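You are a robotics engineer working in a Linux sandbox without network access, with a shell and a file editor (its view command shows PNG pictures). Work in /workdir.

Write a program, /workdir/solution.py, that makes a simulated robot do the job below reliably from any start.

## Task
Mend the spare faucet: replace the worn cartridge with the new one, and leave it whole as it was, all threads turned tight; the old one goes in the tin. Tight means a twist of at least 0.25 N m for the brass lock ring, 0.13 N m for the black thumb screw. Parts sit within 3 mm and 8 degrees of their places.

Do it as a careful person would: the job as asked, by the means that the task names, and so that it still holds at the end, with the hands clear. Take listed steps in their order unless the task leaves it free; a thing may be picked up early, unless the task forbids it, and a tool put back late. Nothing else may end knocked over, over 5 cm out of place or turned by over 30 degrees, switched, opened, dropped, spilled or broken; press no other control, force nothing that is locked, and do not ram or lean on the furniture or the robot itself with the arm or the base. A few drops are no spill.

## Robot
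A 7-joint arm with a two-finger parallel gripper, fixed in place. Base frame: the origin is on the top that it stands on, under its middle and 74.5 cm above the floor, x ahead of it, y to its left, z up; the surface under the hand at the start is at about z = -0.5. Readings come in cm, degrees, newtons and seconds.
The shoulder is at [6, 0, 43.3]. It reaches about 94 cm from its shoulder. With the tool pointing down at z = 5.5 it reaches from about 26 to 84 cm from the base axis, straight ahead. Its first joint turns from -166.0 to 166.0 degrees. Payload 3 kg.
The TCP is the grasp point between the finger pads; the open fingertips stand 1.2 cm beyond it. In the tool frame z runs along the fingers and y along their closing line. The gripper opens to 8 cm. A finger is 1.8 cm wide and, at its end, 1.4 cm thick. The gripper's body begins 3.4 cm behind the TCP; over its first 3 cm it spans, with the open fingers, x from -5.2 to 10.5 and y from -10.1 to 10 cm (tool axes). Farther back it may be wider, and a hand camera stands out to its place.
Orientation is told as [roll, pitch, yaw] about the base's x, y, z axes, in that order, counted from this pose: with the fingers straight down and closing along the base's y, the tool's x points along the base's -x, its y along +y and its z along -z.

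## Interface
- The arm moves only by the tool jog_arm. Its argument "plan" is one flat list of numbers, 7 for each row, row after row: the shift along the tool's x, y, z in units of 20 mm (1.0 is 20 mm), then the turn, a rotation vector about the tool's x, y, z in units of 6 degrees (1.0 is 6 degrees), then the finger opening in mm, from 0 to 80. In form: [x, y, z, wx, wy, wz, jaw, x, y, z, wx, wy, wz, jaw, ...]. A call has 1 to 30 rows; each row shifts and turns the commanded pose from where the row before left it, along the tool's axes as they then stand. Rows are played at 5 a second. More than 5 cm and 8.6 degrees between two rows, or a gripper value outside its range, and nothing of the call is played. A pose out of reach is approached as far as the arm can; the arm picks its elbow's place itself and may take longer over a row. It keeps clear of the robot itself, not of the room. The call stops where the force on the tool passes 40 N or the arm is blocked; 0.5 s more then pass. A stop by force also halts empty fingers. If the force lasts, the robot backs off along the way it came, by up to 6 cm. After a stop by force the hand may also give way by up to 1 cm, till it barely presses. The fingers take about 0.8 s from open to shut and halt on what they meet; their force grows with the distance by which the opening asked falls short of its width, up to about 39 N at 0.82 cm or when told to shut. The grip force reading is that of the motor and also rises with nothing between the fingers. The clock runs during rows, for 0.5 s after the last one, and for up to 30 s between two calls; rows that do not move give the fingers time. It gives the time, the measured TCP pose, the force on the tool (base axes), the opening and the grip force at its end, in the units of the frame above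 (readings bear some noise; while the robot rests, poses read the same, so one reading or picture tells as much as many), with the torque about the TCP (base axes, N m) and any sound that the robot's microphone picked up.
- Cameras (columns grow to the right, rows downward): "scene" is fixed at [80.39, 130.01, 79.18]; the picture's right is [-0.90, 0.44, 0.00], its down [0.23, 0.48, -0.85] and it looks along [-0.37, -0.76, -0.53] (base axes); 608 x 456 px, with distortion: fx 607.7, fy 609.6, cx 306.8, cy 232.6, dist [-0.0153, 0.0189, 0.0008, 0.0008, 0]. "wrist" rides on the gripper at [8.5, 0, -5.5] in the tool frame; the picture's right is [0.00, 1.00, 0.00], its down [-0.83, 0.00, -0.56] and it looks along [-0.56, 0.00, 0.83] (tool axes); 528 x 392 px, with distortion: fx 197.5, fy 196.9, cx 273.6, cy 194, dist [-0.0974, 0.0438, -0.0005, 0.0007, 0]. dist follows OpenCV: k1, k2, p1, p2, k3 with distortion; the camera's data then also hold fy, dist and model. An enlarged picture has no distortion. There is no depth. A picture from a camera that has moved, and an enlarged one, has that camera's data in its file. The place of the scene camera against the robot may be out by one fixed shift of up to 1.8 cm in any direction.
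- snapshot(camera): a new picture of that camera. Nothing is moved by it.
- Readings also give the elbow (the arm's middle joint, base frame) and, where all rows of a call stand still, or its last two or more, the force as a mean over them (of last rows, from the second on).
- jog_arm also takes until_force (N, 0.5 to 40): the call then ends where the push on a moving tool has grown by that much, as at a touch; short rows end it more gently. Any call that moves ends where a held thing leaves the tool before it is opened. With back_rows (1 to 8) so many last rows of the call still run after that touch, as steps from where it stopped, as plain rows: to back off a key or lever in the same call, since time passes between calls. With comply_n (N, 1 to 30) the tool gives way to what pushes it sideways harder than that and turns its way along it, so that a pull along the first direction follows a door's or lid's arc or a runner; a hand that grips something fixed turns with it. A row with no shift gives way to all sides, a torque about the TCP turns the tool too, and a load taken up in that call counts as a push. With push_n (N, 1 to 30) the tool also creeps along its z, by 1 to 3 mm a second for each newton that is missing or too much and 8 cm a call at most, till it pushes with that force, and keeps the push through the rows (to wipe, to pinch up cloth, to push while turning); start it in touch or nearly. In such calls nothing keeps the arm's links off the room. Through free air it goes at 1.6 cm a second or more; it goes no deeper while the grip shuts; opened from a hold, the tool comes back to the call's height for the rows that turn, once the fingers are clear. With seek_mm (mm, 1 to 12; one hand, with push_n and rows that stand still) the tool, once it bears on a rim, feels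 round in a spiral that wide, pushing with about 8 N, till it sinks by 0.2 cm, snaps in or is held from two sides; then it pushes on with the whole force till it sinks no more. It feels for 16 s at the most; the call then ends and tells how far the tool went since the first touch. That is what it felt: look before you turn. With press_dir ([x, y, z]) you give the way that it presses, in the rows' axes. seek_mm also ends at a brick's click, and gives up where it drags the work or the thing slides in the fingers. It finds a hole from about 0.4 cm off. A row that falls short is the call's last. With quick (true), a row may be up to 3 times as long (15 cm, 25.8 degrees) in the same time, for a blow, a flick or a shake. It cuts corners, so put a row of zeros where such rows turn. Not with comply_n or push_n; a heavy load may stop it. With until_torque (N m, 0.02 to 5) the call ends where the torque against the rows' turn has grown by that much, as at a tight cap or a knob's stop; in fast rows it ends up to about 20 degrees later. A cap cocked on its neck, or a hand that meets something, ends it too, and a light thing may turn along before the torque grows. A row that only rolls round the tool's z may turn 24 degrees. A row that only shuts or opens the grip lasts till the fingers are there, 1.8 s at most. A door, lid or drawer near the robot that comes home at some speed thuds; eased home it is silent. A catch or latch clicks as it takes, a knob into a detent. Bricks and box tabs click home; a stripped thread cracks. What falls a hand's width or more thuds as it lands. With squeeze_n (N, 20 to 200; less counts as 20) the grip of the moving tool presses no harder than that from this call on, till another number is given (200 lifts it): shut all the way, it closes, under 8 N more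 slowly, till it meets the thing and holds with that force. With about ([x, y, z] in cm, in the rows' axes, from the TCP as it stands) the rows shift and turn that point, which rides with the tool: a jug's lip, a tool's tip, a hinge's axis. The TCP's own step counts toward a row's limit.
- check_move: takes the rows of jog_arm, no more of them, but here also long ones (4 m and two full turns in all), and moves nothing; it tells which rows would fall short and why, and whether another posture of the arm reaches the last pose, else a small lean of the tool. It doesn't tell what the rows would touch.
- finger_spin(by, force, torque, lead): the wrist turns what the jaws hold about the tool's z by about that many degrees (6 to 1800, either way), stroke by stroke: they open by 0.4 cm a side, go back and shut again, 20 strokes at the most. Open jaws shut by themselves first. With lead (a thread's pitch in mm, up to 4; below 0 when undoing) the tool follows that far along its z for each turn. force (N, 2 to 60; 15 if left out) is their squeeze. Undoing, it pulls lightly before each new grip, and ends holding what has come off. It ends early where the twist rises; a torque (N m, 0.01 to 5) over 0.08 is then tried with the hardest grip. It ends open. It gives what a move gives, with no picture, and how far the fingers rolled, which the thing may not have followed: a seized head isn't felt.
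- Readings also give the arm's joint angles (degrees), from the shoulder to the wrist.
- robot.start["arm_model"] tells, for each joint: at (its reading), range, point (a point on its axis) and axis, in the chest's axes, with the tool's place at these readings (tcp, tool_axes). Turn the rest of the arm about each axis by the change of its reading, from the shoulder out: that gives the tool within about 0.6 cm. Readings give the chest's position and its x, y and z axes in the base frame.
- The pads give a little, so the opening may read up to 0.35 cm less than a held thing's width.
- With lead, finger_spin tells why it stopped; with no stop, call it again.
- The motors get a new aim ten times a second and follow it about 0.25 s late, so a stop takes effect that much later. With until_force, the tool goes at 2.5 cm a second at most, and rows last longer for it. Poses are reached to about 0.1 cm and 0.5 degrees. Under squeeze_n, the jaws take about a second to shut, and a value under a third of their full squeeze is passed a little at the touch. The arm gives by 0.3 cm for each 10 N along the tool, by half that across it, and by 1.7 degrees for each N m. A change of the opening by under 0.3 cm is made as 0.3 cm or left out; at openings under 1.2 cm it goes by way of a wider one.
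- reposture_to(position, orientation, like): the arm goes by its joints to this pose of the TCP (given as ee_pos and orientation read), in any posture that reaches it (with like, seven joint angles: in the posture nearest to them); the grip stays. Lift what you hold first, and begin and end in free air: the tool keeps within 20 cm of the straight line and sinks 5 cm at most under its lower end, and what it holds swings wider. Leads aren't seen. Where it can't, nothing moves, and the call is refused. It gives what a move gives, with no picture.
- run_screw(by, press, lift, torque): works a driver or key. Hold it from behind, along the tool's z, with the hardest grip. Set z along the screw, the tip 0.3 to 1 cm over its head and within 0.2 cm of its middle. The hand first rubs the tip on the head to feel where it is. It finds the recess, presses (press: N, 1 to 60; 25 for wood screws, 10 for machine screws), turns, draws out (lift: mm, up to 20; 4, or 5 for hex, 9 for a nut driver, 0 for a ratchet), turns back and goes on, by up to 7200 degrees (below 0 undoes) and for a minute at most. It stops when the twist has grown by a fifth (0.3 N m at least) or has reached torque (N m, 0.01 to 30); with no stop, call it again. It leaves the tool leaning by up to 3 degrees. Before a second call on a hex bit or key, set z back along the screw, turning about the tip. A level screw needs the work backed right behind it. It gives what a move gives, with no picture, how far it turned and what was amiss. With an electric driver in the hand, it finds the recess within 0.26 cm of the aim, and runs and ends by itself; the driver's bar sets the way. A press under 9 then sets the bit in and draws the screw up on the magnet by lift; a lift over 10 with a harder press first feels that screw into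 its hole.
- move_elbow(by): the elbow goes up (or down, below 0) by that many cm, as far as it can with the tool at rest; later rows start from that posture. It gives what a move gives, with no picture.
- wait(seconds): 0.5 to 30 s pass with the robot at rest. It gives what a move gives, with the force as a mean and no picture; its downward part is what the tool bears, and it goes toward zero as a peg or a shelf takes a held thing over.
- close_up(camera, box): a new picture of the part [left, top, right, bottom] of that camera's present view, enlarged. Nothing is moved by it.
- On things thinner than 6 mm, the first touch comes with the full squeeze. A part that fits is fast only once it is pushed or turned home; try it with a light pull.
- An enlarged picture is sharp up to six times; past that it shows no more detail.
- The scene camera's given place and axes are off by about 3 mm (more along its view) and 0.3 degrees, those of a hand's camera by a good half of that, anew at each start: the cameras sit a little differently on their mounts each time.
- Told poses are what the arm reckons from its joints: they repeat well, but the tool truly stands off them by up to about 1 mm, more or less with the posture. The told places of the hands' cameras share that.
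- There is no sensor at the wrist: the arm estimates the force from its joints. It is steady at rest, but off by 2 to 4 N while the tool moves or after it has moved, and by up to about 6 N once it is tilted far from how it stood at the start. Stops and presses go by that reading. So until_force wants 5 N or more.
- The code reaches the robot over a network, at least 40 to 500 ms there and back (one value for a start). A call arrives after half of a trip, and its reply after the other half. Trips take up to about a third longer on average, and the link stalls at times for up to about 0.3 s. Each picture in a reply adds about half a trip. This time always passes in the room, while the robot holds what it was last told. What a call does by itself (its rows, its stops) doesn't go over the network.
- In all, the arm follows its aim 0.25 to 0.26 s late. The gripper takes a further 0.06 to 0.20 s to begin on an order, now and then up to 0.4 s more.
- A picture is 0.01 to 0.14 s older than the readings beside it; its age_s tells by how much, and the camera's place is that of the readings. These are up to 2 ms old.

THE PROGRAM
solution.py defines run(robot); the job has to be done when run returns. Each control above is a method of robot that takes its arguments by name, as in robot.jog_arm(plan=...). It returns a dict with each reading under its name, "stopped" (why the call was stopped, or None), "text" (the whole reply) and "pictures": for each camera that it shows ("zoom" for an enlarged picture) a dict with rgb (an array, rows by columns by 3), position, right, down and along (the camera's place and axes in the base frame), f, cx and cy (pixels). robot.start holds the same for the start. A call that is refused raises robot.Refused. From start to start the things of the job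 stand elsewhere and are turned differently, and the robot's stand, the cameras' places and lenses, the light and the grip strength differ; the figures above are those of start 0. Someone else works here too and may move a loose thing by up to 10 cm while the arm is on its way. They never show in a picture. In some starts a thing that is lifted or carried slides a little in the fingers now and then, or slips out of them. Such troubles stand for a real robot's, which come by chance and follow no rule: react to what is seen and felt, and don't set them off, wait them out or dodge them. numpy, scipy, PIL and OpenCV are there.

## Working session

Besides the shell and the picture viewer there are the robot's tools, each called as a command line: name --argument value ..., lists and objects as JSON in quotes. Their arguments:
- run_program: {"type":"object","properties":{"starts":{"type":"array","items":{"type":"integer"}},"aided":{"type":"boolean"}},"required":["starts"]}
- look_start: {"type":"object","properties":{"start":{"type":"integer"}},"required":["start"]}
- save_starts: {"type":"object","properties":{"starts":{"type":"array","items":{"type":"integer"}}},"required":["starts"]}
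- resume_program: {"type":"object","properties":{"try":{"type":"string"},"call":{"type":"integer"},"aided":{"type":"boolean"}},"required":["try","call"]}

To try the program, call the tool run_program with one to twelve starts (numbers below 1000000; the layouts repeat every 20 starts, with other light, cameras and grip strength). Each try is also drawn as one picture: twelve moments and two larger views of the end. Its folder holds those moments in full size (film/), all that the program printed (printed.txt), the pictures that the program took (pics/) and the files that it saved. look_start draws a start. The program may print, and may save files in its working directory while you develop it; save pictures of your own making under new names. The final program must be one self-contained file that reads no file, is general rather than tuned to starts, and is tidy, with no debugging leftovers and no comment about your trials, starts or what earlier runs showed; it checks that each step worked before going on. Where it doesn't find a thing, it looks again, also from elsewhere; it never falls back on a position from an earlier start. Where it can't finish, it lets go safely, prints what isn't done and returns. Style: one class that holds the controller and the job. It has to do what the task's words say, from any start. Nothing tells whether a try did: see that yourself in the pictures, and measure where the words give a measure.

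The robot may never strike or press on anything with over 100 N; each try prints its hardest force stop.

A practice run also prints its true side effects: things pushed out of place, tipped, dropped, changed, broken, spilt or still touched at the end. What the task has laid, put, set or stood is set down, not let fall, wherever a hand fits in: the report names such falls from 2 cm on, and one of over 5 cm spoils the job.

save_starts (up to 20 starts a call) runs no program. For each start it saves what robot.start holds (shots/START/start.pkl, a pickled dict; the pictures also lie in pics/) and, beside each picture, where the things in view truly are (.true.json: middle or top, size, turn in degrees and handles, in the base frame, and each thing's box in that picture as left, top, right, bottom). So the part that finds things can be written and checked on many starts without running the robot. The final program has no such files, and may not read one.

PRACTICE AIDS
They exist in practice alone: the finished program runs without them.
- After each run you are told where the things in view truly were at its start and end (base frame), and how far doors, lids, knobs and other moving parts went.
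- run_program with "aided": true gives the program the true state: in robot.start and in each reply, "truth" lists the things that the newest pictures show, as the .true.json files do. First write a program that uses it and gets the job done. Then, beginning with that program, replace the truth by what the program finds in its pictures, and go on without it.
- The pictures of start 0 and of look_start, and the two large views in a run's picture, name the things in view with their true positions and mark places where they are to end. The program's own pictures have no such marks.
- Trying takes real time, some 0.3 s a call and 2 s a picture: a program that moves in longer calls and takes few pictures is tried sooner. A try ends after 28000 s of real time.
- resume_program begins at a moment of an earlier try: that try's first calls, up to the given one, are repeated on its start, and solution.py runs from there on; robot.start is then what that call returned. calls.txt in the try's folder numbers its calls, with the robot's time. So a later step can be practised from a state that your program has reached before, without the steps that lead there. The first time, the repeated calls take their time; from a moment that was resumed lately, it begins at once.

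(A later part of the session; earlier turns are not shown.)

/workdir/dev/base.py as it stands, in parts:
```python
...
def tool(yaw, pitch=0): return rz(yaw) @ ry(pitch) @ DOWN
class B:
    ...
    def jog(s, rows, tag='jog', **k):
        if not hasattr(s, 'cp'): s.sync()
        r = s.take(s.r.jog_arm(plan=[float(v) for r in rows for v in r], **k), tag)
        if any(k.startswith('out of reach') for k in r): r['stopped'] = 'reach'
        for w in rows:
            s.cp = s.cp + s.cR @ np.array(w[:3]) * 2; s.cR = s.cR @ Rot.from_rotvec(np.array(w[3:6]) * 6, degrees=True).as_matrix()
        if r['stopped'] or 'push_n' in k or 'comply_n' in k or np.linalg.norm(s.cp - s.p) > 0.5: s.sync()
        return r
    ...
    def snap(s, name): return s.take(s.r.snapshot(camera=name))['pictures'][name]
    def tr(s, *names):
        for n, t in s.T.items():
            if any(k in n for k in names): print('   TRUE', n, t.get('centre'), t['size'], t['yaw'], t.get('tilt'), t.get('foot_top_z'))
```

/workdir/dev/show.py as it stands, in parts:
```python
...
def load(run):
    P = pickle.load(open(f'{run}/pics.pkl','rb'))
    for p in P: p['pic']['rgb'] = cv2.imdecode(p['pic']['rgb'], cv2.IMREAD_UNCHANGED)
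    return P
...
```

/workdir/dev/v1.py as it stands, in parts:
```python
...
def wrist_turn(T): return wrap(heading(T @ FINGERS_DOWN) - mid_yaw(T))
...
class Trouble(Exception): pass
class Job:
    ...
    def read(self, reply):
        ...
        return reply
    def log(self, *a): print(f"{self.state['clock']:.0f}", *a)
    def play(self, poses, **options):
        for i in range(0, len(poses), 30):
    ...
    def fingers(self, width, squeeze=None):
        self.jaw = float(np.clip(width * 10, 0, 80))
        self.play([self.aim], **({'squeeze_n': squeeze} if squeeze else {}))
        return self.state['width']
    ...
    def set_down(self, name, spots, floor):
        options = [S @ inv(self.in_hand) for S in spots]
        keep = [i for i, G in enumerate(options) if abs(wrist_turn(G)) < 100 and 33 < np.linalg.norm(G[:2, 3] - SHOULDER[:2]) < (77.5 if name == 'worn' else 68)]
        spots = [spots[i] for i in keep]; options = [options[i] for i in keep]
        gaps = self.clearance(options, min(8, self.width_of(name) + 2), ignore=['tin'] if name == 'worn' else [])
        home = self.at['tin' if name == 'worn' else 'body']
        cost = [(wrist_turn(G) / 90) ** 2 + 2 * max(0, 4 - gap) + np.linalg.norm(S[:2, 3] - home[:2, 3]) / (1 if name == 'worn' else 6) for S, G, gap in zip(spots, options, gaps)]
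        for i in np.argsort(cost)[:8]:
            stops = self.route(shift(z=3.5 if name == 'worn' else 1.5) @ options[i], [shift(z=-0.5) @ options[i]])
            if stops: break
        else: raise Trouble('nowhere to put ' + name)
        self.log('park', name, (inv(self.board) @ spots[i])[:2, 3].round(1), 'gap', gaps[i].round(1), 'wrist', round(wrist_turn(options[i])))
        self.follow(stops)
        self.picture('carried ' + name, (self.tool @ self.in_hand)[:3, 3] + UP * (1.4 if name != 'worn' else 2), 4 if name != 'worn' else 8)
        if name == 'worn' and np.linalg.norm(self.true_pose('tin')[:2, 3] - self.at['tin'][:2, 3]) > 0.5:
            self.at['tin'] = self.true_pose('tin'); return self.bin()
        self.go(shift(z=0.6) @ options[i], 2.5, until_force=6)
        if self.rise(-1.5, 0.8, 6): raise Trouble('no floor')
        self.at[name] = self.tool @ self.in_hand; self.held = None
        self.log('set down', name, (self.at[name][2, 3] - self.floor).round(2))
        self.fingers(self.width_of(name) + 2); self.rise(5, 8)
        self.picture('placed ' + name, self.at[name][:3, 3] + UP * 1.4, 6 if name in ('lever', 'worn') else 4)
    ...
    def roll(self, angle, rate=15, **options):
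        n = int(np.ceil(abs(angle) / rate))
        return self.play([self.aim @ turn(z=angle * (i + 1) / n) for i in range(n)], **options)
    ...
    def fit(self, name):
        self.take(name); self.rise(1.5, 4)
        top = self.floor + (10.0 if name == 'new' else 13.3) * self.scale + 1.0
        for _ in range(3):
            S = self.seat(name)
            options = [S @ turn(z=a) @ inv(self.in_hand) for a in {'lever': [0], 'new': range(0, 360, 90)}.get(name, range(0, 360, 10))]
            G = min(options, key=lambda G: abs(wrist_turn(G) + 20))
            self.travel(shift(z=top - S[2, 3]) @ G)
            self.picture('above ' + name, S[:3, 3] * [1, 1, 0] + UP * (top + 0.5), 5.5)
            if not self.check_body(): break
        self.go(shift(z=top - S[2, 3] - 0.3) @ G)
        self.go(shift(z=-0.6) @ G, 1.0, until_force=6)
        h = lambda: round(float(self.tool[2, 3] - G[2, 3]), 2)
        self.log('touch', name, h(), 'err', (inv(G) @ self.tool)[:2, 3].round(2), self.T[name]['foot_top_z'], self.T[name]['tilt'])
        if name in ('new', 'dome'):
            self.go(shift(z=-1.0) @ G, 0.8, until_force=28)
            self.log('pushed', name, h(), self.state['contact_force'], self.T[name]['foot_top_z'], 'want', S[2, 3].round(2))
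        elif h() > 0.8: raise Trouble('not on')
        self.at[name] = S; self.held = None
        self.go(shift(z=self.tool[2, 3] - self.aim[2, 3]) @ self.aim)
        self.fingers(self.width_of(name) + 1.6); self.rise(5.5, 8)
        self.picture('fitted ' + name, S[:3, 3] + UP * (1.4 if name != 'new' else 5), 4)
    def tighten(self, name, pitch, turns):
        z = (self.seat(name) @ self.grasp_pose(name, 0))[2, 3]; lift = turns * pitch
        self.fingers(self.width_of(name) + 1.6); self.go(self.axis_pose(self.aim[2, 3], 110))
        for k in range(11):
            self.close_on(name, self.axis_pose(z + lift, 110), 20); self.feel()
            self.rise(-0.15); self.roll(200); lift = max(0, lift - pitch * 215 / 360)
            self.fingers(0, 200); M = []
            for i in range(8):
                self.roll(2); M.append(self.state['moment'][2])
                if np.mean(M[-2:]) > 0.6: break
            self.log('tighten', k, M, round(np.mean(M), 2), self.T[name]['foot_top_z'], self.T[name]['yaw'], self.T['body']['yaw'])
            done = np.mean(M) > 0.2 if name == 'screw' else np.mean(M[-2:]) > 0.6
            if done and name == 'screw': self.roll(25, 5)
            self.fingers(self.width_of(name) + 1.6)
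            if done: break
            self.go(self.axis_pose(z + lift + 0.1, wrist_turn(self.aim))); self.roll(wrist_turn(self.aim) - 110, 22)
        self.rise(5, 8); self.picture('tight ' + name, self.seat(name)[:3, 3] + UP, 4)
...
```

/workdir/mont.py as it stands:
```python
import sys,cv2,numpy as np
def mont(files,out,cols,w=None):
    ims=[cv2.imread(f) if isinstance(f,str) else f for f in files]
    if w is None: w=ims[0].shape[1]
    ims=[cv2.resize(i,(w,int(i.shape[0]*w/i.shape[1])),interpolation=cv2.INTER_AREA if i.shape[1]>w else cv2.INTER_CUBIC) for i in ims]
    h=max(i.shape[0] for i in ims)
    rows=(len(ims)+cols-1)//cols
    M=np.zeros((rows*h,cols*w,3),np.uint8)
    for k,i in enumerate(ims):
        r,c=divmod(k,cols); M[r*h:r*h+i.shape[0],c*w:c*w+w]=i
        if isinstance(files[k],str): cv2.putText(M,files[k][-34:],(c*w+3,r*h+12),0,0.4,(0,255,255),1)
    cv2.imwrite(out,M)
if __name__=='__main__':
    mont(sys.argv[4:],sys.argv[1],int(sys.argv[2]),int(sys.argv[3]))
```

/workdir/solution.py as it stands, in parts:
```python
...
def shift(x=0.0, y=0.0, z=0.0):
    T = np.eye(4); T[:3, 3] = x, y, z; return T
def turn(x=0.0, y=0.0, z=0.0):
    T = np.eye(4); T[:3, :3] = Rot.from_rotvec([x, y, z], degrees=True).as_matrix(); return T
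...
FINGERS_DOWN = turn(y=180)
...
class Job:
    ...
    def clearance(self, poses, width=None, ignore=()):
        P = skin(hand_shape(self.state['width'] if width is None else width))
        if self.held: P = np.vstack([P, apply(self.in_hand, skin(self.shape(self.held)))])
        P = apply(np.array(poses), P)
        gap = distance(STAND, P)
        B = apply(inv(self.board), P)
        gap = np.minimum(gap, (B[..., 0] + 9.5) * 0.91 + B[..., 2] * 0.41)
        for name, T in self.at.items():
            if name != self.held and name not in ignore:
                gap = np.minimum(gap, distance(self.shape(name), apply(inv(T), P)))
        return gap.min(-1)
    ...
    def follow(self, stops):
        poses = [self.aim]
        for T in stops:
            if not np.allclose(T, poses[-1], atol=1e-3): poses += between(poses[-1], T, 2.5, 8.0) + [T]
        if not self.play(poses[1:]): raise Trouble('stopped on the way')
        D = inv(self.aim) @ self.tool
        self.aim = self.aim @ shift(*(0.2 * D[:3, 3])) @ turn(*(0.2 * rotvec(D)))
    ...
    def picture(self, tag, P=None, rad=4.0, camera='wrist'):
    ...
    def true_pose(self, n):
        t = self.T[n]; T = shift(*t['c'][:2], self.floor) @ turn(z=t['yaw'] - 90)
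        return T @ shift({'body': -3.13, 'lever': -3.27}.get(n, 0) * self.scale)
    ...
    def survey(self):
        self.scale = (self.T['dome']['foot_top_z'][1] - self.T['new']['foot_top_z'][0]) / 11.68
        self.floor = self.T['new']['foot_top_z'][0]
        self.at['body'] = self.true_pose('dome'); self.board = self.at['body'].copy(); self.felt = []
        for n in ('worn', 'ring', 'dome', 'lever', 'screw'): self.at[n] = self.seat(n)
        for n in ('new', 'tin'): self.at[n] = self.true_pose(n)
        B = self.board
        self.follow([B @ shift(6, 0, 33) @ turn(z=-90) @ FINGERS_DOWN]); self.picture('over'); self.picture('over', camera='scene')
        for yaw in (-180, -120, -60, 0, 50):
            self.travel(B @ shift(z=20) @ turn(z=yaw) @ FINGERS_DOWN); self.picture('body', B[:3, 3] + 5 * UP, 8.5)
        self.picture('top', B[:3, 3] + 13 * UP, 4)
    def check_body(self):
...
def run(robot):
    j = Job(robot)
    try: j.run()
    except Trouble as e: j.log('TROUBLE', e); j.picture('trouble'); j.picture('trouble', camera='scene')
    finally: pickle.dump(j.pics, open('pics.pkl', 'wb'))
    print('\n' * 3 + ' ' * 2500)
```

View /workdir/m1.png

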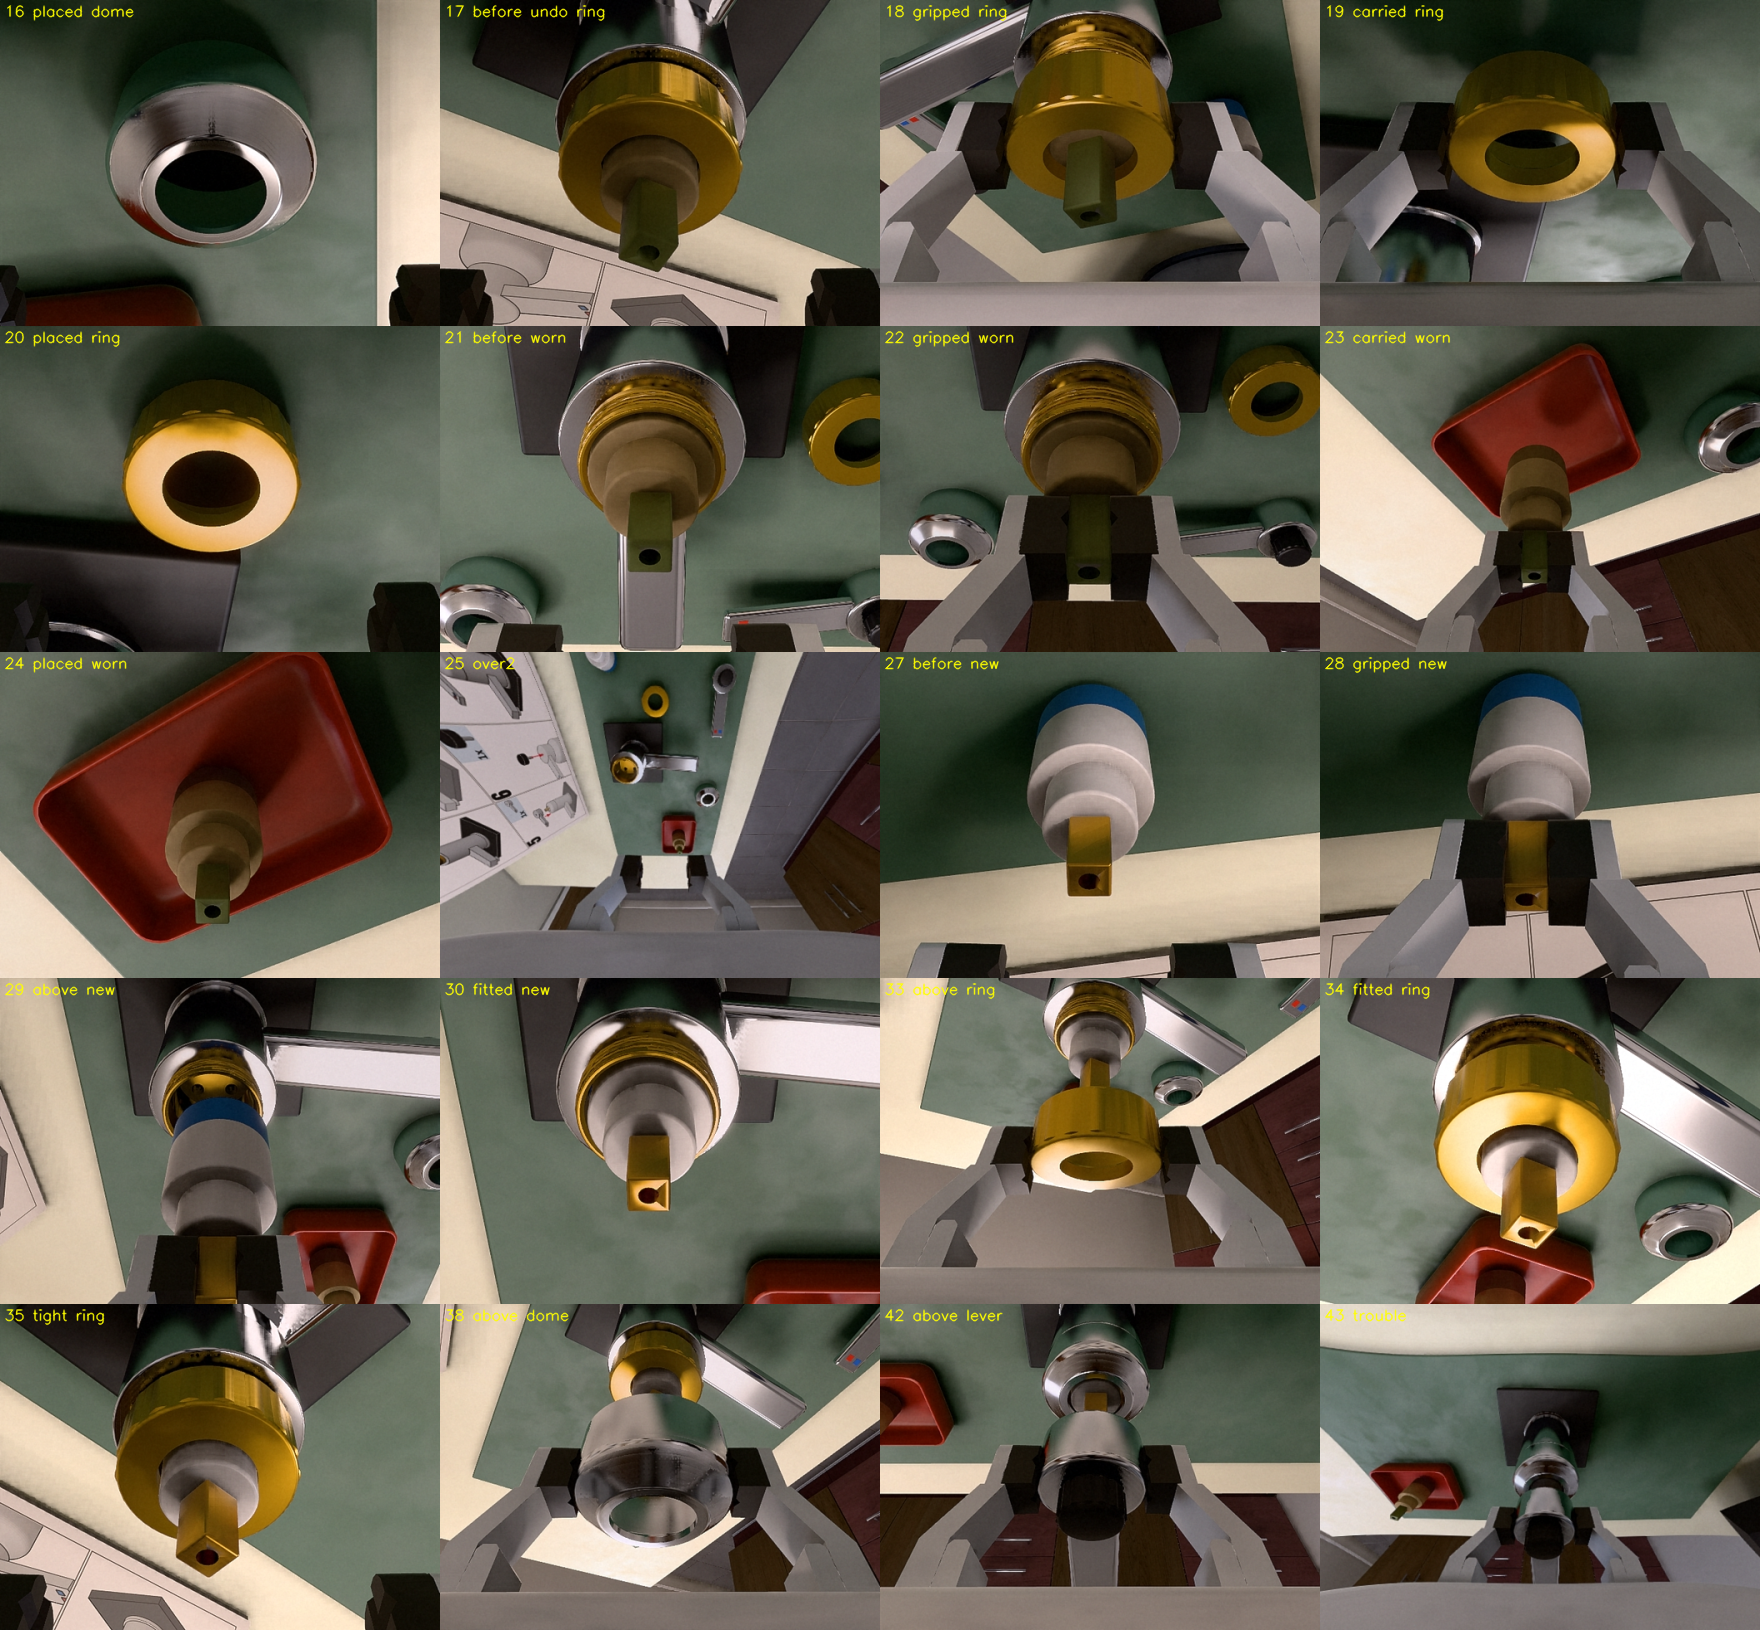

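```bash
cd /workdir && tail -12 runs/017_start0/calls.txt | cut -c1-300; cat dev/base.py
```

```text
327 493.0 s close_up
328 495.3 s jog_arm
329 496.8 s jog_arm
330 496.9 s close_up
331 498.0 s jog_arm
332 498.1 s check_move
333 503.1 s jog_arm
334 503.3 s close_up
335 504.1 s jog_arm
336 505.9 s jog_arm
337 506.0 s snapshot
338 506.2 s snapshot
import numpy as np, cv2, pickle
from scipy.spatial.transform import Rotation as Rot, Slerp
DOWN = np.diag([-1.0, 1.0, -1.0])
def rz(a): return Rot.from_euler('z', a, degrees=True).as_matrix()
def ry(a): return Rot.from_euler('y', a, degrees=True).as_matrix()
def tool(yaw, pitch=0): return rz(yaw) @ ry(pitch) @ DOWN
class B:
    def __init__(s, robot):
        s.r = robot; s.T = {}; s.take(robot.start); s.jaw = 80
        if 'ee_pos' not in robot.start: s.take(robot.wait(seconds=0.5))
    def take(s, r, tag=None):
        if 'ee_pos' in r:
            s.last = r
            s.p = np.array(r['ee_pos']); s.R = Rot.from_euler('xyz', r['orientation'], degrees=True).as_matrix() @ DOWN
        for t in (r.get('truth') or []):
            s.T[t['name']] = t
        if tag:
            ex = {k: v for k, v in r.items() if k not in ('text','clock','ee_pos','orientation','contact_force','mean force','moment','width','grip_force','joint angles','elbow','chest position','chest axes','truth','pictures',"joints allow a turn about the tool's z of") and v is not None and not k.startswith(('stopped in','stops so'))}
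            if 'stopped' in ex: ex['stopped'] = ex['stopped'][:90]
            print(f"{r['clock']:.0f}", tag, '| p', r['ee_pos'], 'o', r['orientation'], 'F', r['contact_force'], 'M', r['moment'], 'w', r['width'], r['grip_force'], ex or '')
        return r
    def yaw_of(s, R, p):
        Q = R @ DOWN
        y = np.degrees(np.arctan2(Q[1, 0] - Q[0, 1], Q[0, 0] + Q[1, 1]))
        mid = np.degrees(np.arctan2(p[1], p[0] - 6)) + 45
        return mid + (y - mid + 180) % 360 - 180
    def rows(s, p, R, step=3.5, turn=8.0):
        if not hasattr(s, 'cp'): s.cp, s.cR = s.p.copy(), s.R.copy()
        p = np.asarray(p, float); d = p - s.cp
        y0, y1 = s.yaw_of(s.cR, s.cp), s.yaw_of(R, p)
        g = np.degrees(np.arctan2(s.cp[1], s.cp[0] - 6)) - s.last['joint angles'][6]
        y0 = g + (y0 - g + 180) % 360 - 180
        if np.allclose(R, s.cR): y1 = y0
        L0, L1 = rz(-y0) @ s.cR, rz(-y1) @ R
        w = Rot.from_matrix(L0.T @ L1).as_rotvec(degrees=True)
        n = max(1, int(np.ceil(max(np.linalg.norm(d) / step, (np.linalg.norm(w) + abs(y1 - y0)) / turn))))
        out = []; Q = s.cR
        for i in range(1, n + 1):
            N = rz(y0 + (y1 - y0) * i / n) @ L0 @ Rot.from_rotvec(w * i / n, degrees=True).as_matrix()
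            out.append([*(Q.T @ d / n / 2), *(Rot.from_matrix(Q.T @ N).as_rotvec(degrees=True) / 6), s.jaw]); Q = N
        return out
    def sync(s): s.cp, s.cR = s.p.copy(), s.R.copy()
    def jog(s, rows, tag='jog', **k):
        if not hasattr(s, 'cp'): s.sync()
        r = s.take(s.r.jog_arm(plan=[float(v) for r in rows for v in r], **k), tag)
        if any(k.startswith('out of reach') for k in r): r['stopped'] = 'reach'
        for w in rows:
            s.cp = s.cp + s.cR @ np.array(w[:3]) * 2; s.cR = s.cR @ Rot.from_rotvec(np.array(w[3:6]) * 6, degrees=True).as_matrix()
        if r['stopped'] or 'push_n' in k or 'comply_n' in k or np.linalg.norm(s.cp - s.p) > 0.5: s.sync()
        return r
    def spin(s, **k):
        r = s.take(s.r.finger_spin(**k), f'spin {k}'); s.sync(); print('   J', r['joint angles']); return r
    def move(s, p, R=None, step=3.5, tag='move', turn=8, **k):
        if not hasattr(s, 'cp'): s.sync()
        R = s.cR if R is None else R
        rows = s.rows(p, R, step, turn)
        for i in range(0, len(rows), 30):
            r = s.jog(rows[i:i + 30], tag and f'{tag} {np.round(p,2)}', **k)
            if r['stopped']: break
        return r
    def grip(s, mm, **k):
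        s.jaw = mm
        return s.jog([[0] * 6 + [mm]], f'grip {mm}', **k)
    def px(s, cam, P):
        d = np.asarray(P, float) - cam['position']
        x, y = d @ cam['right'] / (d @ cam['along']), d @ cam['down'] / (d @ cam['along'])
        k = cam['dist']; r2 = x * x + y * y; g = 1 + k[0] * r2 + k[1] * r2 * r2
        return np.array([cam['f'] * x * g + cam['cx'], cam['fy'] * y * g + cam['cy']]), d @ cam['along']
    def cam(s, name):
        if not hasattr(s, 'cams'):
            s.cams = {}
        if name not in s.cams:
            c = s.take(s.r.snapshot(camera=name))['pictures'][name]
            s.cams[name] = c
            if name == 'wrist':
                s.mount = [s.R.T @ (c['position'] - s.p)] + [s.R.T @ c[k] for k in ('right', 'down', 'along')]
        c = dict(s.cams[name])
        if name == 'wrist':
            c['position'] = s.p + s.R @ s.mount[0]
            for k, m in zip(('right', 'down', 'along'), s.mount[1:]): c[k] = s.R @ m
        return c
    def zoom(s, name, P, rad):
        c = s.cam(name); (u, v), z = s.px(c, P); h = rad * c['f'] / z
        H, W = c['rgb'].shape[:2]; w = h * W / H
        box = [max(0, u - w), max(0, v - h), min(W, u + w), min(H, v + h)]
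        r = s.take(s.r.close_up(camera=name, box=[int(round(b)) for b in box]))
        return r['pictures']['zoom']
    def snap(s, name): return s.take(s.r.snapshot(camera=name))['pictures'][name]
    def tr(s, *names):
        for n, t in s.T.items():
            if any(k in n for k in names): print('   TRUE', n, t.get('centre'), t['size'], t['yaw'], t.get('tilt'), t.get('foot_top_z'))
```

```bash
cd /workdir && cat > dev/e3.py << 'EOF'
def run(robot):
    b = B(robot); b.jaw = 0
    r = b.jog([[0]*6+[0]]*4, 'seek', push_n=6, seek_mm=3)
    print(r['text'])
    b.snap('wrist'); b.tr('lever','screw','faucet','dome')
    print(robot.start['truth'] if 'truth' in robot.start else None)
EOF
cat dev/base.py dev/e3.py > solution.py
```

```text
(no output)
```

resume_program --try "017_start0" --call 336 --aided true

```text
start 0: the program ran to its end; ended at 512 s after 2 calls; force stops 0; side effects: bt lever is still touched; picture: runs/018_start0/film.png
truly, at the start (base frame, cm): new cartridge middle [30.3, 18.6, 4.0], turned -57.0 degrees; tap lever middle [36.9, 33.5, 13.9], turned -138.0 degrees; chrome dome middle [39.1, 31.0, 10.9], turned -138.0 degrees; black thumb screw middle [39.1, 31.0, 14.4], turned -138.0 degrees; scrap top [48.4, 51.5, 0.9], turned -138.0 degrees; spare faucet middle [37.0, 33.3, 5.5], turned -138.0 degrees; tap parts board middle [35.6, 35.0, 0.0], turned -138.0 degrees; tin middle [48.4, 51.5, 1.8], turned -138.0 degrees
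truly, at the end (base frame, cm): tap lever middle [36.8, 33.5, 13.9], turned -139.0 degrees; chrome dome middle [39.1, 30.9, 10.9], turned -162.0 degrees; black thumb screw middle [39.1, 30.9, 14.8], turned -179.0 degrees; worn cartridge middle [48.4, 51.7, 4.5], turned -168.0 degrees; scrap top [48.4, 51.6, 0.9], turned -138.0 degrees; spare faucet middle [37.0, 33.3, 5.5], turned -139.0 degrees; tap parts board middle [35.5, 35.0, 0.0], turned -138.0 degrees; tap leaflet middle [51.2, 8.4, 13.4], turned -136.0 degrees; tin middle [48.4, 51.6, 1.8], turned -138.0 degrees
512 seek | p [38.93, 31.0, 14.13] o [-0.2, 0.1, 131.0] F [-0.4, -0.1, 1.0] M [-0.08, 0.01, -0.01] w 3.69 39.3 {'stopped': 'stopped in row 4: it sank and bears again, or is held from two sides; the commanded pose i', 'the tool went since the first touch': [-0.09, -0.01, 0.0]}
clock: 511.7
ee_pos: [38.93, 31.0, 14.13]
orientation: [-0.2, 0.1, 131.0]
contact_force: [-0.4, -0.1, 1.0]
mean force: [-1.1, 0.13, 3.66]
moment: [-0.08, 0.01, -0.01]
width: 3.69
grip_force: 39.3
joint angles: [-16.0, 35.6, 50.1, 139.7, -62.2, 30.4, -44.3]
elbow: [29.59, -0.22, 65.89]
joints allow a turn about the tool's z of: [250.0, -170.0]
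the tool went since the first touch: [-0.09, -0.01, 0.0]
chest position: [-0.01, 0.0, 43.31]
chest axes: [[1.0, 0.0, 0.0], [0.0, 1.0, 0.0], [0.0, 0.0, 1.0]]
stopped in row 4: it sank and bears again, or is held from two sides; the commanded pose is now the measured one
   TRUE tap lever [36.8, 33.5, 13.9] [3.7, 10.4, 2.8] -139.0 0 [12.5, 15.3]
   TRUE chrome dome [39.1, 30.9, 10.9] [5.3, 5.3, 2.8] -162.0 0 [9.5, 12.3]
   TRUE black thumb screw [39.1, 30.9, 14.8] [2.2, 2.2, 2.5] -179.0 0 [13.5, 16.0]
   TRUE spare faucet [37.0, 33.3, 5.5] [11.8, 17.1, 10.2] -139.0 0 [0.4, 10.6]
[{'name': 'new cartridge', 'centre': [39.1, 31.0, 10.4], 'size': [3.4, 3.4, 7.2], 'yaw': 41.0, 'tilt': 0, 'foot_top_z': [6.8, 14.0]}, {'name': 'tap lever', 'centre': [36.9, 33.5, 15.3], 'size': [3.7, 10.4, 2.8], 'yaw': -138.0, 'tilt': 0, 'foot_top_z': [13.9, 16.7]}, {'name': 'chrome dome', 'centre': [39.1, 30.9, 10.9], 'size': [5.3, 5.3, 2.8], 'yaw': -162.0, 'tilt': 0, 'foot_top_z': [9.5, 12.3]}, {'name': 'black thumb screw', 'centre': [39.2, 30.9, 15.8], 'size': [2.2, 2.2, 2.5], 'yaw': -179.0, 'tilt': 0, 'foot_top_z': [14.5, 17.0]}, {'name': 'scrap', 'top': [48.4, 51.6, 0.9], 'size': [10.9, 7.8], 'yaw': -138.0}, {'name': 'spare faucet', 'centre': [37.0, 33.3, 5.5], 'size': [11.8, 17.1, 10.2], 'yaw': -139.0, 'tilt': 0, 'foot_top_z': [0.4, 10.6]}, {'name': 'tap parts board', 'centre': [35.5, 35.0, 0.0], 'size': [61.5, 28.7, 0.9], 'yaw': -138.0, 'tilt': 0, 'foot_top_z': [-0.5, 0.4]}, {'name': 'tap leaflet', 'centre': [51.2, 8.4, 13.4], 'size': [44.0, 20.2, 27.8], 'yaw': -136.0, 'tilt': 0, 'foot_top_z': [-0.5, 27.3]}, {'name': 'tin', 'centre': [48.4, 51.6, 1.8], 'size': [11.6, 8.4, 2.7], 'yaw': -138.0, 'tilt': 0, 'foot_top_z': [0.4, 3.1]}]
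```

```bash
cd /workdir; python3 - << 'EOF'
import re
s=open('dev/v1.py').read()
s=s.replace("""        elif h() > 0.8: raise Trouble('not on')
""","""        elif h() > 0.8:
            r = self.read(self.robot.jog_arm(plan=([0] * 6 + [self.jaw]) * 3, push_n=6, seek_mm=3)); self.aim = self.tool.copy()
            self.log('seek', h(), r.get('the tool went since the first touch'), r['stopped'])
            if h() > 0.8: raise Trouble('not on')
""")
s=s.replace("""cost = [(wrist_turn(G) / 90) ** 2 + 2 * max(0, 4 - gap) + np.linalg.norm(S[:2, 3] - home[:2, 3]) / (1 if name == 'worn' else 6)""","""cost = [(wrist_turn(G) / 90) ** 2 + 3 * max(0, 4 - gap) + np.linalg.norm(S[:2, 3] - home[:2, 3]) / (1 if name == 'worn' else 12)""")
s=s.replace("""        self.fingers(0, 200); M = []
            for i in range(8):
                self.roll(2);""","""        self.fingers(0, 200); M = []
            for i in range(8):
                if i == 3 and np.mean(M) < 0.12: break
                self.roll(3);""")
s=s.replace("def log(self, *a): print(","def log(self, *a):\n        if a[0] not in ('grip', 'stroke') or a[1] not in ('screw', 'ring', 1, 2, 3, 4): print(")
open('dev/v2.py','w').write(s)
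EOF
diff dev/v1.py dev/v2.py; cp dev/v2.py solution.py
```

```text
101c101,102
<     def log(self, *a): print(f"{self.state['clock']:.0f}", *a)
---
>     def log(self, *a):
>         if a[0] not in ('grip', 'stroke') or a[1] not in ('screw', 'ring', 1, 2, 3, 4): print(f"{self.state['clock']:.0f}", *a)
268c269
<         cost = [(wrist_turn(G) / 90) ** 2 + 2 * max(0, 4 - gap) + np.linalg.norm(S[:2, 3] - home[:2, 3]) / (1 if name == 'worn' else 6) for S, G, gap in zip(spots, options, gaps)]
---
>         cost = [(wrist_turn(G) / 90) ** 2 + 3 * max(0, 4 - gap) + np.linalg.norm(S[:2, 3] - home[:2, 3]) / (1 if name == 'worn' else 12) for S, G, gap in zip(spots, options, gaps)]
342c343,346
<         elif h() > 0.8: raise Trouble('not on')
---
>         elif h() > 0.8:
>             r = self.read(self.robot.jog_arm(plan=([0] * 6 + [self.jaw]) * 3, push_n=6, seek_mm=3)); self.aim = self.tool.copy()
>             self.log('seek', h(), r.get('the tool went since the first touch'), r['stopped'])
>             if h() > 0.8: raise Trouble('not on')
355c359,360
<                 self.roll(2); M.append(self.state['moment'][2])
---
>                 if i == 3 and np.mean(M) < 0.12: break
>                 self.roll(3); M.append(self.state['moment'][2])
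```

```bash
cd /workdir && python3 - << 'EOF'
import json,glob,numpy as np
for s in range(20):
    T={}
    for f in glob.glob(f'shots/{s}/pics/*.true.json'):
        d=json.load(open(f))
        for t in (d if isinstance(d,list) else d['things']): T[t['name']]=t
    if s==0: print(T.keys(), T['tin'])
    c=np.array(T['chrome dome']['centre']); a=np.radians(T['chrome dome']['yaw']-90); R=np.array([[np.cos(a),np.sin(a)],[-np.sin(a),np.cos(a)]])
    L=lambda n: (R@(np.array(T[n]['centre'])-c)[:2]).round(1) if n in T else None
    o=[s,'r',np.hypot(c[0]-6,c[1]).round(0),'az',np.degrees(np.arctan2(c[1],c[0]-6)).round(0),'U',(T['chrome dome']['yaw']+180)%360,'board',L('tap parts board'),T['tap parts board']['size'],T['tap parts board']['yaw']-T['chrome dome']['yaw'],'tin',L('tin'),T['tin']['yaw']-T['chrome dome']['yaw'],'new',L('new cartridge')]
    if 'tap leaflet' in T: o+=['leaf',L('tap leaflet'),T['tap leaflet']['size'],T['tap leaflet']['yaw']-T['chrome dome']['yaw']]
    print(*o)
EOF
```

```text
dict_keys(['new cartridge', 'tap lever', 'chrome dome', 'black thumb screw', 'scrap', 'spare faucet', 'tap parts board', 'tin']) {'name': 'tin', 'centre': [48.4, 51.5, 1.8], 'size': [11.6, 8.4, 2.7], 'yaw': -138.0, 'tilt': 0, 'foot_top_z': [0.4, 3.1], 'box': [242, 306, 306, 363]}
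0 r 45.0 az 43.0 U 42.0 board [ 5.3 -0.1] [61.5, 28.7, 0.9] 0.0 tin [  9.  -20.6] 0.0 new [-3.3 14.8]
1 r 50.0 az 69.0 U 79.0 board [ 5.4 -0.1] [62.9, 29.7, 0.9] 0.0 tin [  9.3 -21.2] 0.0 new [ 0.  16.1]Traceback (most recent call last):
  File "<stdin>", line 10, in <module>
KeyError: 'tap parts board'
```

```bash
cd /workdir && python3 - << 'EOF'
import json,glob,numpy as np
for s in range(20):
    T={}
    for f in glob.glob(f'shots/{s}/pics/*.true.json'):
        d=json.load(open(f))
        for t in (d if isinstance(d,list) else d['things']): T[t['name']]=t
    c=np.array(T['chrome dome']['centre']); a=np.radians(T['chrome dome']['yaw']-90); R=np.array([[np.cos(a),np.sin(a)],[-np.sin(a),np.cos(a)]])
    L=lambda n: (R@(np.array(T[n]['centre'])-c)[:2]).round(1) if n in T else None
    o=[s,'r',np.hypot(c[0]-6,c[1]).round(0),'az',np.degrees(np.arctan2(c[1],c[0]-6)).round(0),'U',(T['chrome dome']['yaw']+180)%360,'tin',L('tin'),T['tin']['yaw']-T['chrome dome']['yaw'],'new',L('new cartridge'),T['spare faucet']['size']]
    if 'tap leaflet' in T: o+=['leaf',L('tap leaflet'),T['tap leaflet']['size'],T['tap leaflet']['yaw']-T['chrome dome']['yaw']]
    print(*o)
EOF
python3 mont.py m1.png 5 380 $(for i in $(seq 0 19); do ls shots/$i/pics/*wrist.png; done)
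```

```text
0 r 45.0 az 43.0 U 42.0 tin [  9.  -20.6] 0.0 new [-3.3 14.8] [11.8, 17.1, 10.2]
1 r 50.0 az 69.0 U 79.0 tin [  9.3 -21.2] 0.0 new [ 0.  16.1] [11.6, 16.8, 10.0]Traceback (most recent call last):
  File "<stdin>", line 9, in <module>
KeyError: 'tin'
```

View /workdir/m1.png

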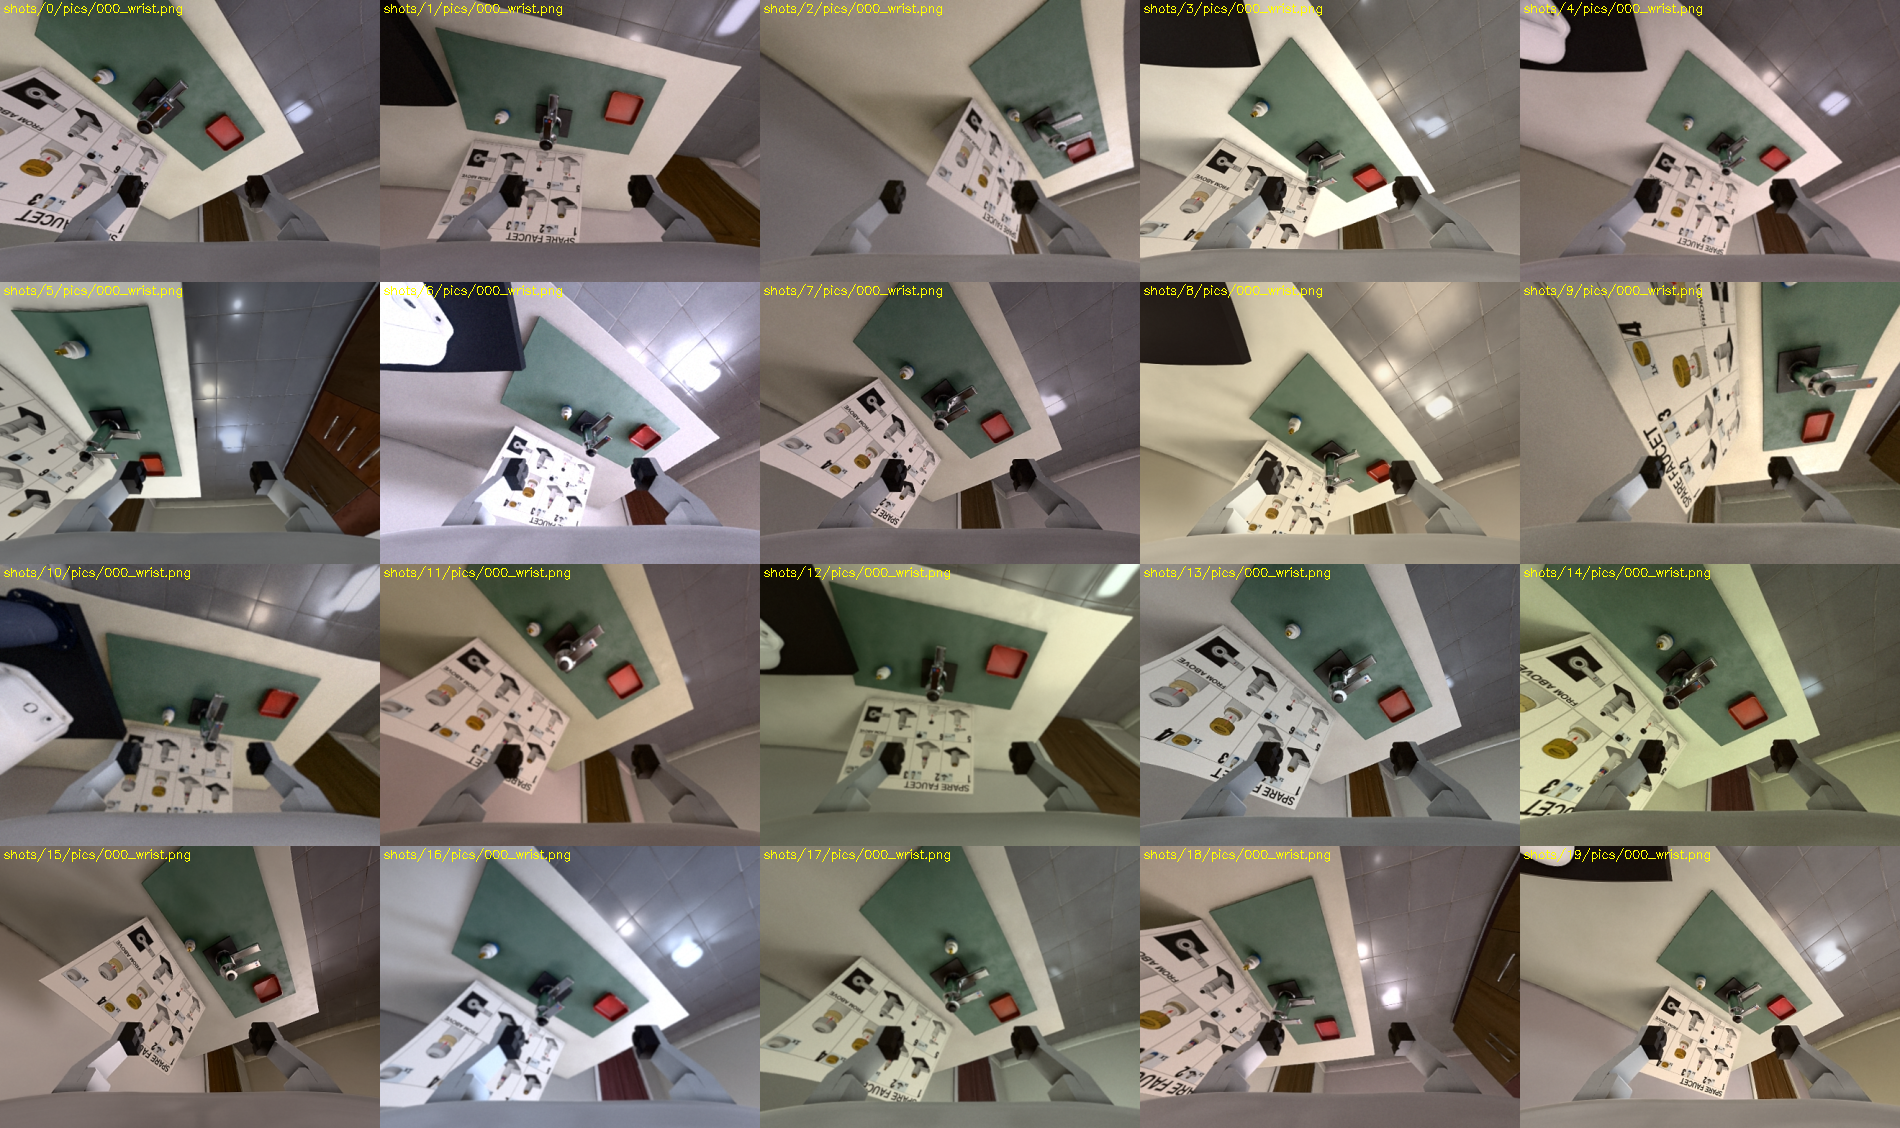

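```bash
cd /workdir && python3 - << 'EOF'
s=open('dev/v2.py').read()
s=s.replace("gap = np.minimum(gap, (B[..., 0] + 9.5) * 0.91 + B[..., 2] * 0.41)","gap = np.minimum(gap, 3 * ((B[..., 0] + 9.7) * 0.91 + B[..., 2] * 0.41))")
s=s.replace("""        self.scale = (self.T['dome']['foot_top_z'][1] - self.T['new']['foot_top_z'][0]) / 11.68
        self.floor = self.T['new']['foot_top_z'][0]
""","""        self.floor = self.T['body']['foot_top_z'][0]
        self.scale = (self.T['dome']['foot_top_z'][1] - self.floor) / 11.68
""")
s=s.replace("""        for n in ('new', 'tin'): self.at[n] = self.true_pose(n)
        B = self.board
        self.follow([B @ shift(6, 0, 33) @ turn(z=-90) @ FINGERS_DOWN]); self.picture('over'); self.picture('over', camera='scene')
""","""        B = self.board
        self.follow([B @ shift(6, 0, 30) @ turn(z=-180) @ FINGERS_DOWN]); self.picture('over'); self.picture('over', camera='scene')
        self.follow([B @ shift(6, 0, 30) @ turn(z=90) @ FINGERS_DOWN]); self.picture('over')
        for n in ('new', 'tin'): self.at[n] = self.true_pose(n)
""")
s=s.replace("self.picture('trouble'); self.picture('trouble', camera='scene')","j.picture('trouble'); j.picture('trouble', camera='scene')")
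open('dev/v2.py','w').write(s)
EOF
cp dev/v2.py solution.py; python3 -c "import ast;ast.parse(open('solution.py').read())"
```

```text
(no output)
```

run_program --starts '[5,9,12,2]' --aided true

```text
start 5: the program ran to its end; ended at 310 s after 194 calls; force stops 0; side effects: none; picture: runs/019_start5/film.png
truly, at the start (base frame, cm): new cartridge middle [28.8, 1.2, 3.9], turned -175.0 degrees; tap lever middle [51.8, 4.6, 13.8], turned -176.0 degrees; chrome dome middle [52.0, 1.2, 10.9], turned -176.0 degrees; black thumb screw middle [52.0, 1.2, 14.5], turned 177.0 degrees; scrap top [71.6, 11.8, 0.6], turned -176.0 degrees; tap parts board middle [51.6, 6.6, -0.2], turned -176.0 degrees; spare faucet middle [51.8, 4.5, 5.4], turned -176.0 degrees
truly, at the end (base frame, cm): new cartridge middle [52.0, 1.3, 10.3], turned -176.0 degrees; tap lever middle [39.4, 15.3, 1.7], turned 94.0 degrees; brass lock ring middle [40.2, 1.4, 1.1], turned -58.0 degrees; chrome dome middle [67.1, 0.9, 1.7], turned -176.0 degrees; black thumb screw middle [36.0, 15.0, 2.2], turned 108.0 degrees; worn cartridge middle [71.6, 11.8, 4.3], turned -116.0 degrees; scrap top [71.6, 11.8, 0.6], turned -176.0 degrees; spare faucet middle [51.8, 4.5, 5.4], turned -176.0 degrees; tap parts board middle [51.6, 6.6, -0.2], turned -176.0 degrees; tap leaflet middle [55.1, -26.1, 13.3], turned -165.0 degrees; tin middle [71.6, 11.8, 1.5], turned -176.0 degrees

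start 9: the program ran to its end; ended at 771 s after 422 calls; force stops 0; side effects: none; picture: runs/019_start9/film.png
truly, at the start (base frame, cm): new cartridge middle [28.6, -1.7, 3.9], turned 163.0 degrees; tap lever middle [46.3, 8.6, 13.2], turned -169.0 degrees; chrome dome middle [46.8, 5.5, 10.3], turned -169.0 degrees; black thumb screw middle [46.8, 5.5, 13.7], turned -169.0 degrees; scrap top [65.0, 17.8, 0.8], turned -169.0 degrees; tap leaflet middle [47.9, -19.5, 13.0], turned -172.0 degrees; spare faucet middle [46.3, 8.4, 5.3], turned -169.0 degrees; tap parts board middle [45.9, 10.5, 0.0], turned -169.0 degrees
truly, at the end (base frame, cm): tap lever middle [46.3, 8.6, 13.2], turned -171.0 degrees; chrome dome middle [46.7, 5.4, 10.3], turned 154.0 degrees; black thumb screw middle [46.7, 5.4, 13.7], turned -130.0 degrees; worn cartridge middle [65.0, 17.9, 4.2], turned -109.0 degrees; scrap top [65.1, 17.9, 0.8], turned -169.0 degrees; spare faucet middle [46.3, 8.4, 5.3], turned -171.0 degrees; tap parts board middle [45.9, 10.6, 0.0], turned -169.0 degrees; tap leaflet middle [47.9, -19.5, 13.0], turned -172.0 degrees; tin middle [65.1, 17.9, 1.7], turned -169.0 degrees

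start 12: the program ran to its end; ended at 459 s after 281 calls; force stops 0; side effects: bt lever is still touched; picture: runs/019_start12/film.png
truly, at the start (base frame, cm): new cartridge middle [17.0, 26.5, 3.7], turned -163.0 degrees; tap lever middle [16.2, 44.2, 13.0], turned -101.0 degrees; chrome dome middle [19.4, 43.6, 10.2], turned -101.0 degrees; black thumb screw middle [19.4, 43.6, 13.7], turned -38.0 degrees; scrap top [14.3, 65.0, 0.6], turned -101.0 degrees; spare faucet middle [16.4, 44.2, 5.1], turned -101.0 degrees; tap parts board middle [14.2, 44.6, -0.2], turned -101.0 degrees; tin middle [14.3, 65.0, 1.5], turned -101.0 degrees
truly, at the end (base frame, cm): new cartridge middle [19.4, 43.6, 9.7], turned 168.0 degrees; tap lever middle [16.3, 44.6, 14.3], turned -109.0 degrees; brass lock ring middle [19.4, 43.6, 9.9], turned -128.0 degrees; chrome dome middle [19.4, 43.6, 10.2], turned -92.0 degrees; black thumb screw middle [19.4, 43.6, 14.9], turned 114.0 degrees; worn cartridge middle [14.3, 65.0, 4.1], turned -41.0 degrees; scrap top [14.3, 65.0, 0.6], turned -101.0 degrees; spare faucet middle [16.4, 44.2, 5.1], turned -102.0 degrees; tap parts board middle [14.2, 44.6, -0.2], turned -101.0 degrees; tap leaflet middle [40.1, 34.8, 12.4], turned -97.0 degrees; tin middle [14.3, 65.0, 1.5], turned -101.0 degrees

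start 2: the program crashed; ended at 0 s after 0 calls; force stops 0; side effects: none; picture: runs/019_start2/film.png
truly, at the start (base frame, cm): new cartridge middle [51.4, 17.1, 3.8], turned 82.0 degrees; tap lever middle [54.6, 31.7, 13.1], turned -141.0 degrees; chrome dome middle [56.6, 29.2, 10.3], turned -141.0 degrees; black thumb screw middle [56.6, 29.2, 13.6], turned -141.0 degrees; scrap top [67.7, 49.6, 0.8], turned -141.0 degrees; tap leaflet middle [69.7, 10.2, 13.1], turned -140.0 degrees
truly, at the end (base frame, cm): new cartridge middle [51.4, 17.1, 3.8], turned 82.0 degrees; tap lever middle [54.6, 31.7, 13.1], turned -141.0 degrees; chrome dome middle [56.6, 29.2, 10.3], turned -141.0 degrees; black thumb screw middle [56.6, 29.2, 13.6], turned -141.0 degrees; scrap top [67.7, 49.6, 0.8], turned -141.0 degrees; tap leaflet middle [69.7, 10.2, 13.1], turned -140.0 degrees
Traceback (most recent call last):
  File "solution.py", line 382, in run
    try: j.run()
         ~~~~~^^
  File "solution.py", line 371, in run
    self.survey()
    ~~~~~~~~~~~^^
  File "solution.py", line 197, in survey
    self.floor = self.T['body']['foot_top_z'][0]
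                 ~~~~~~^^^^^^^^
KeyError: 'body'
```

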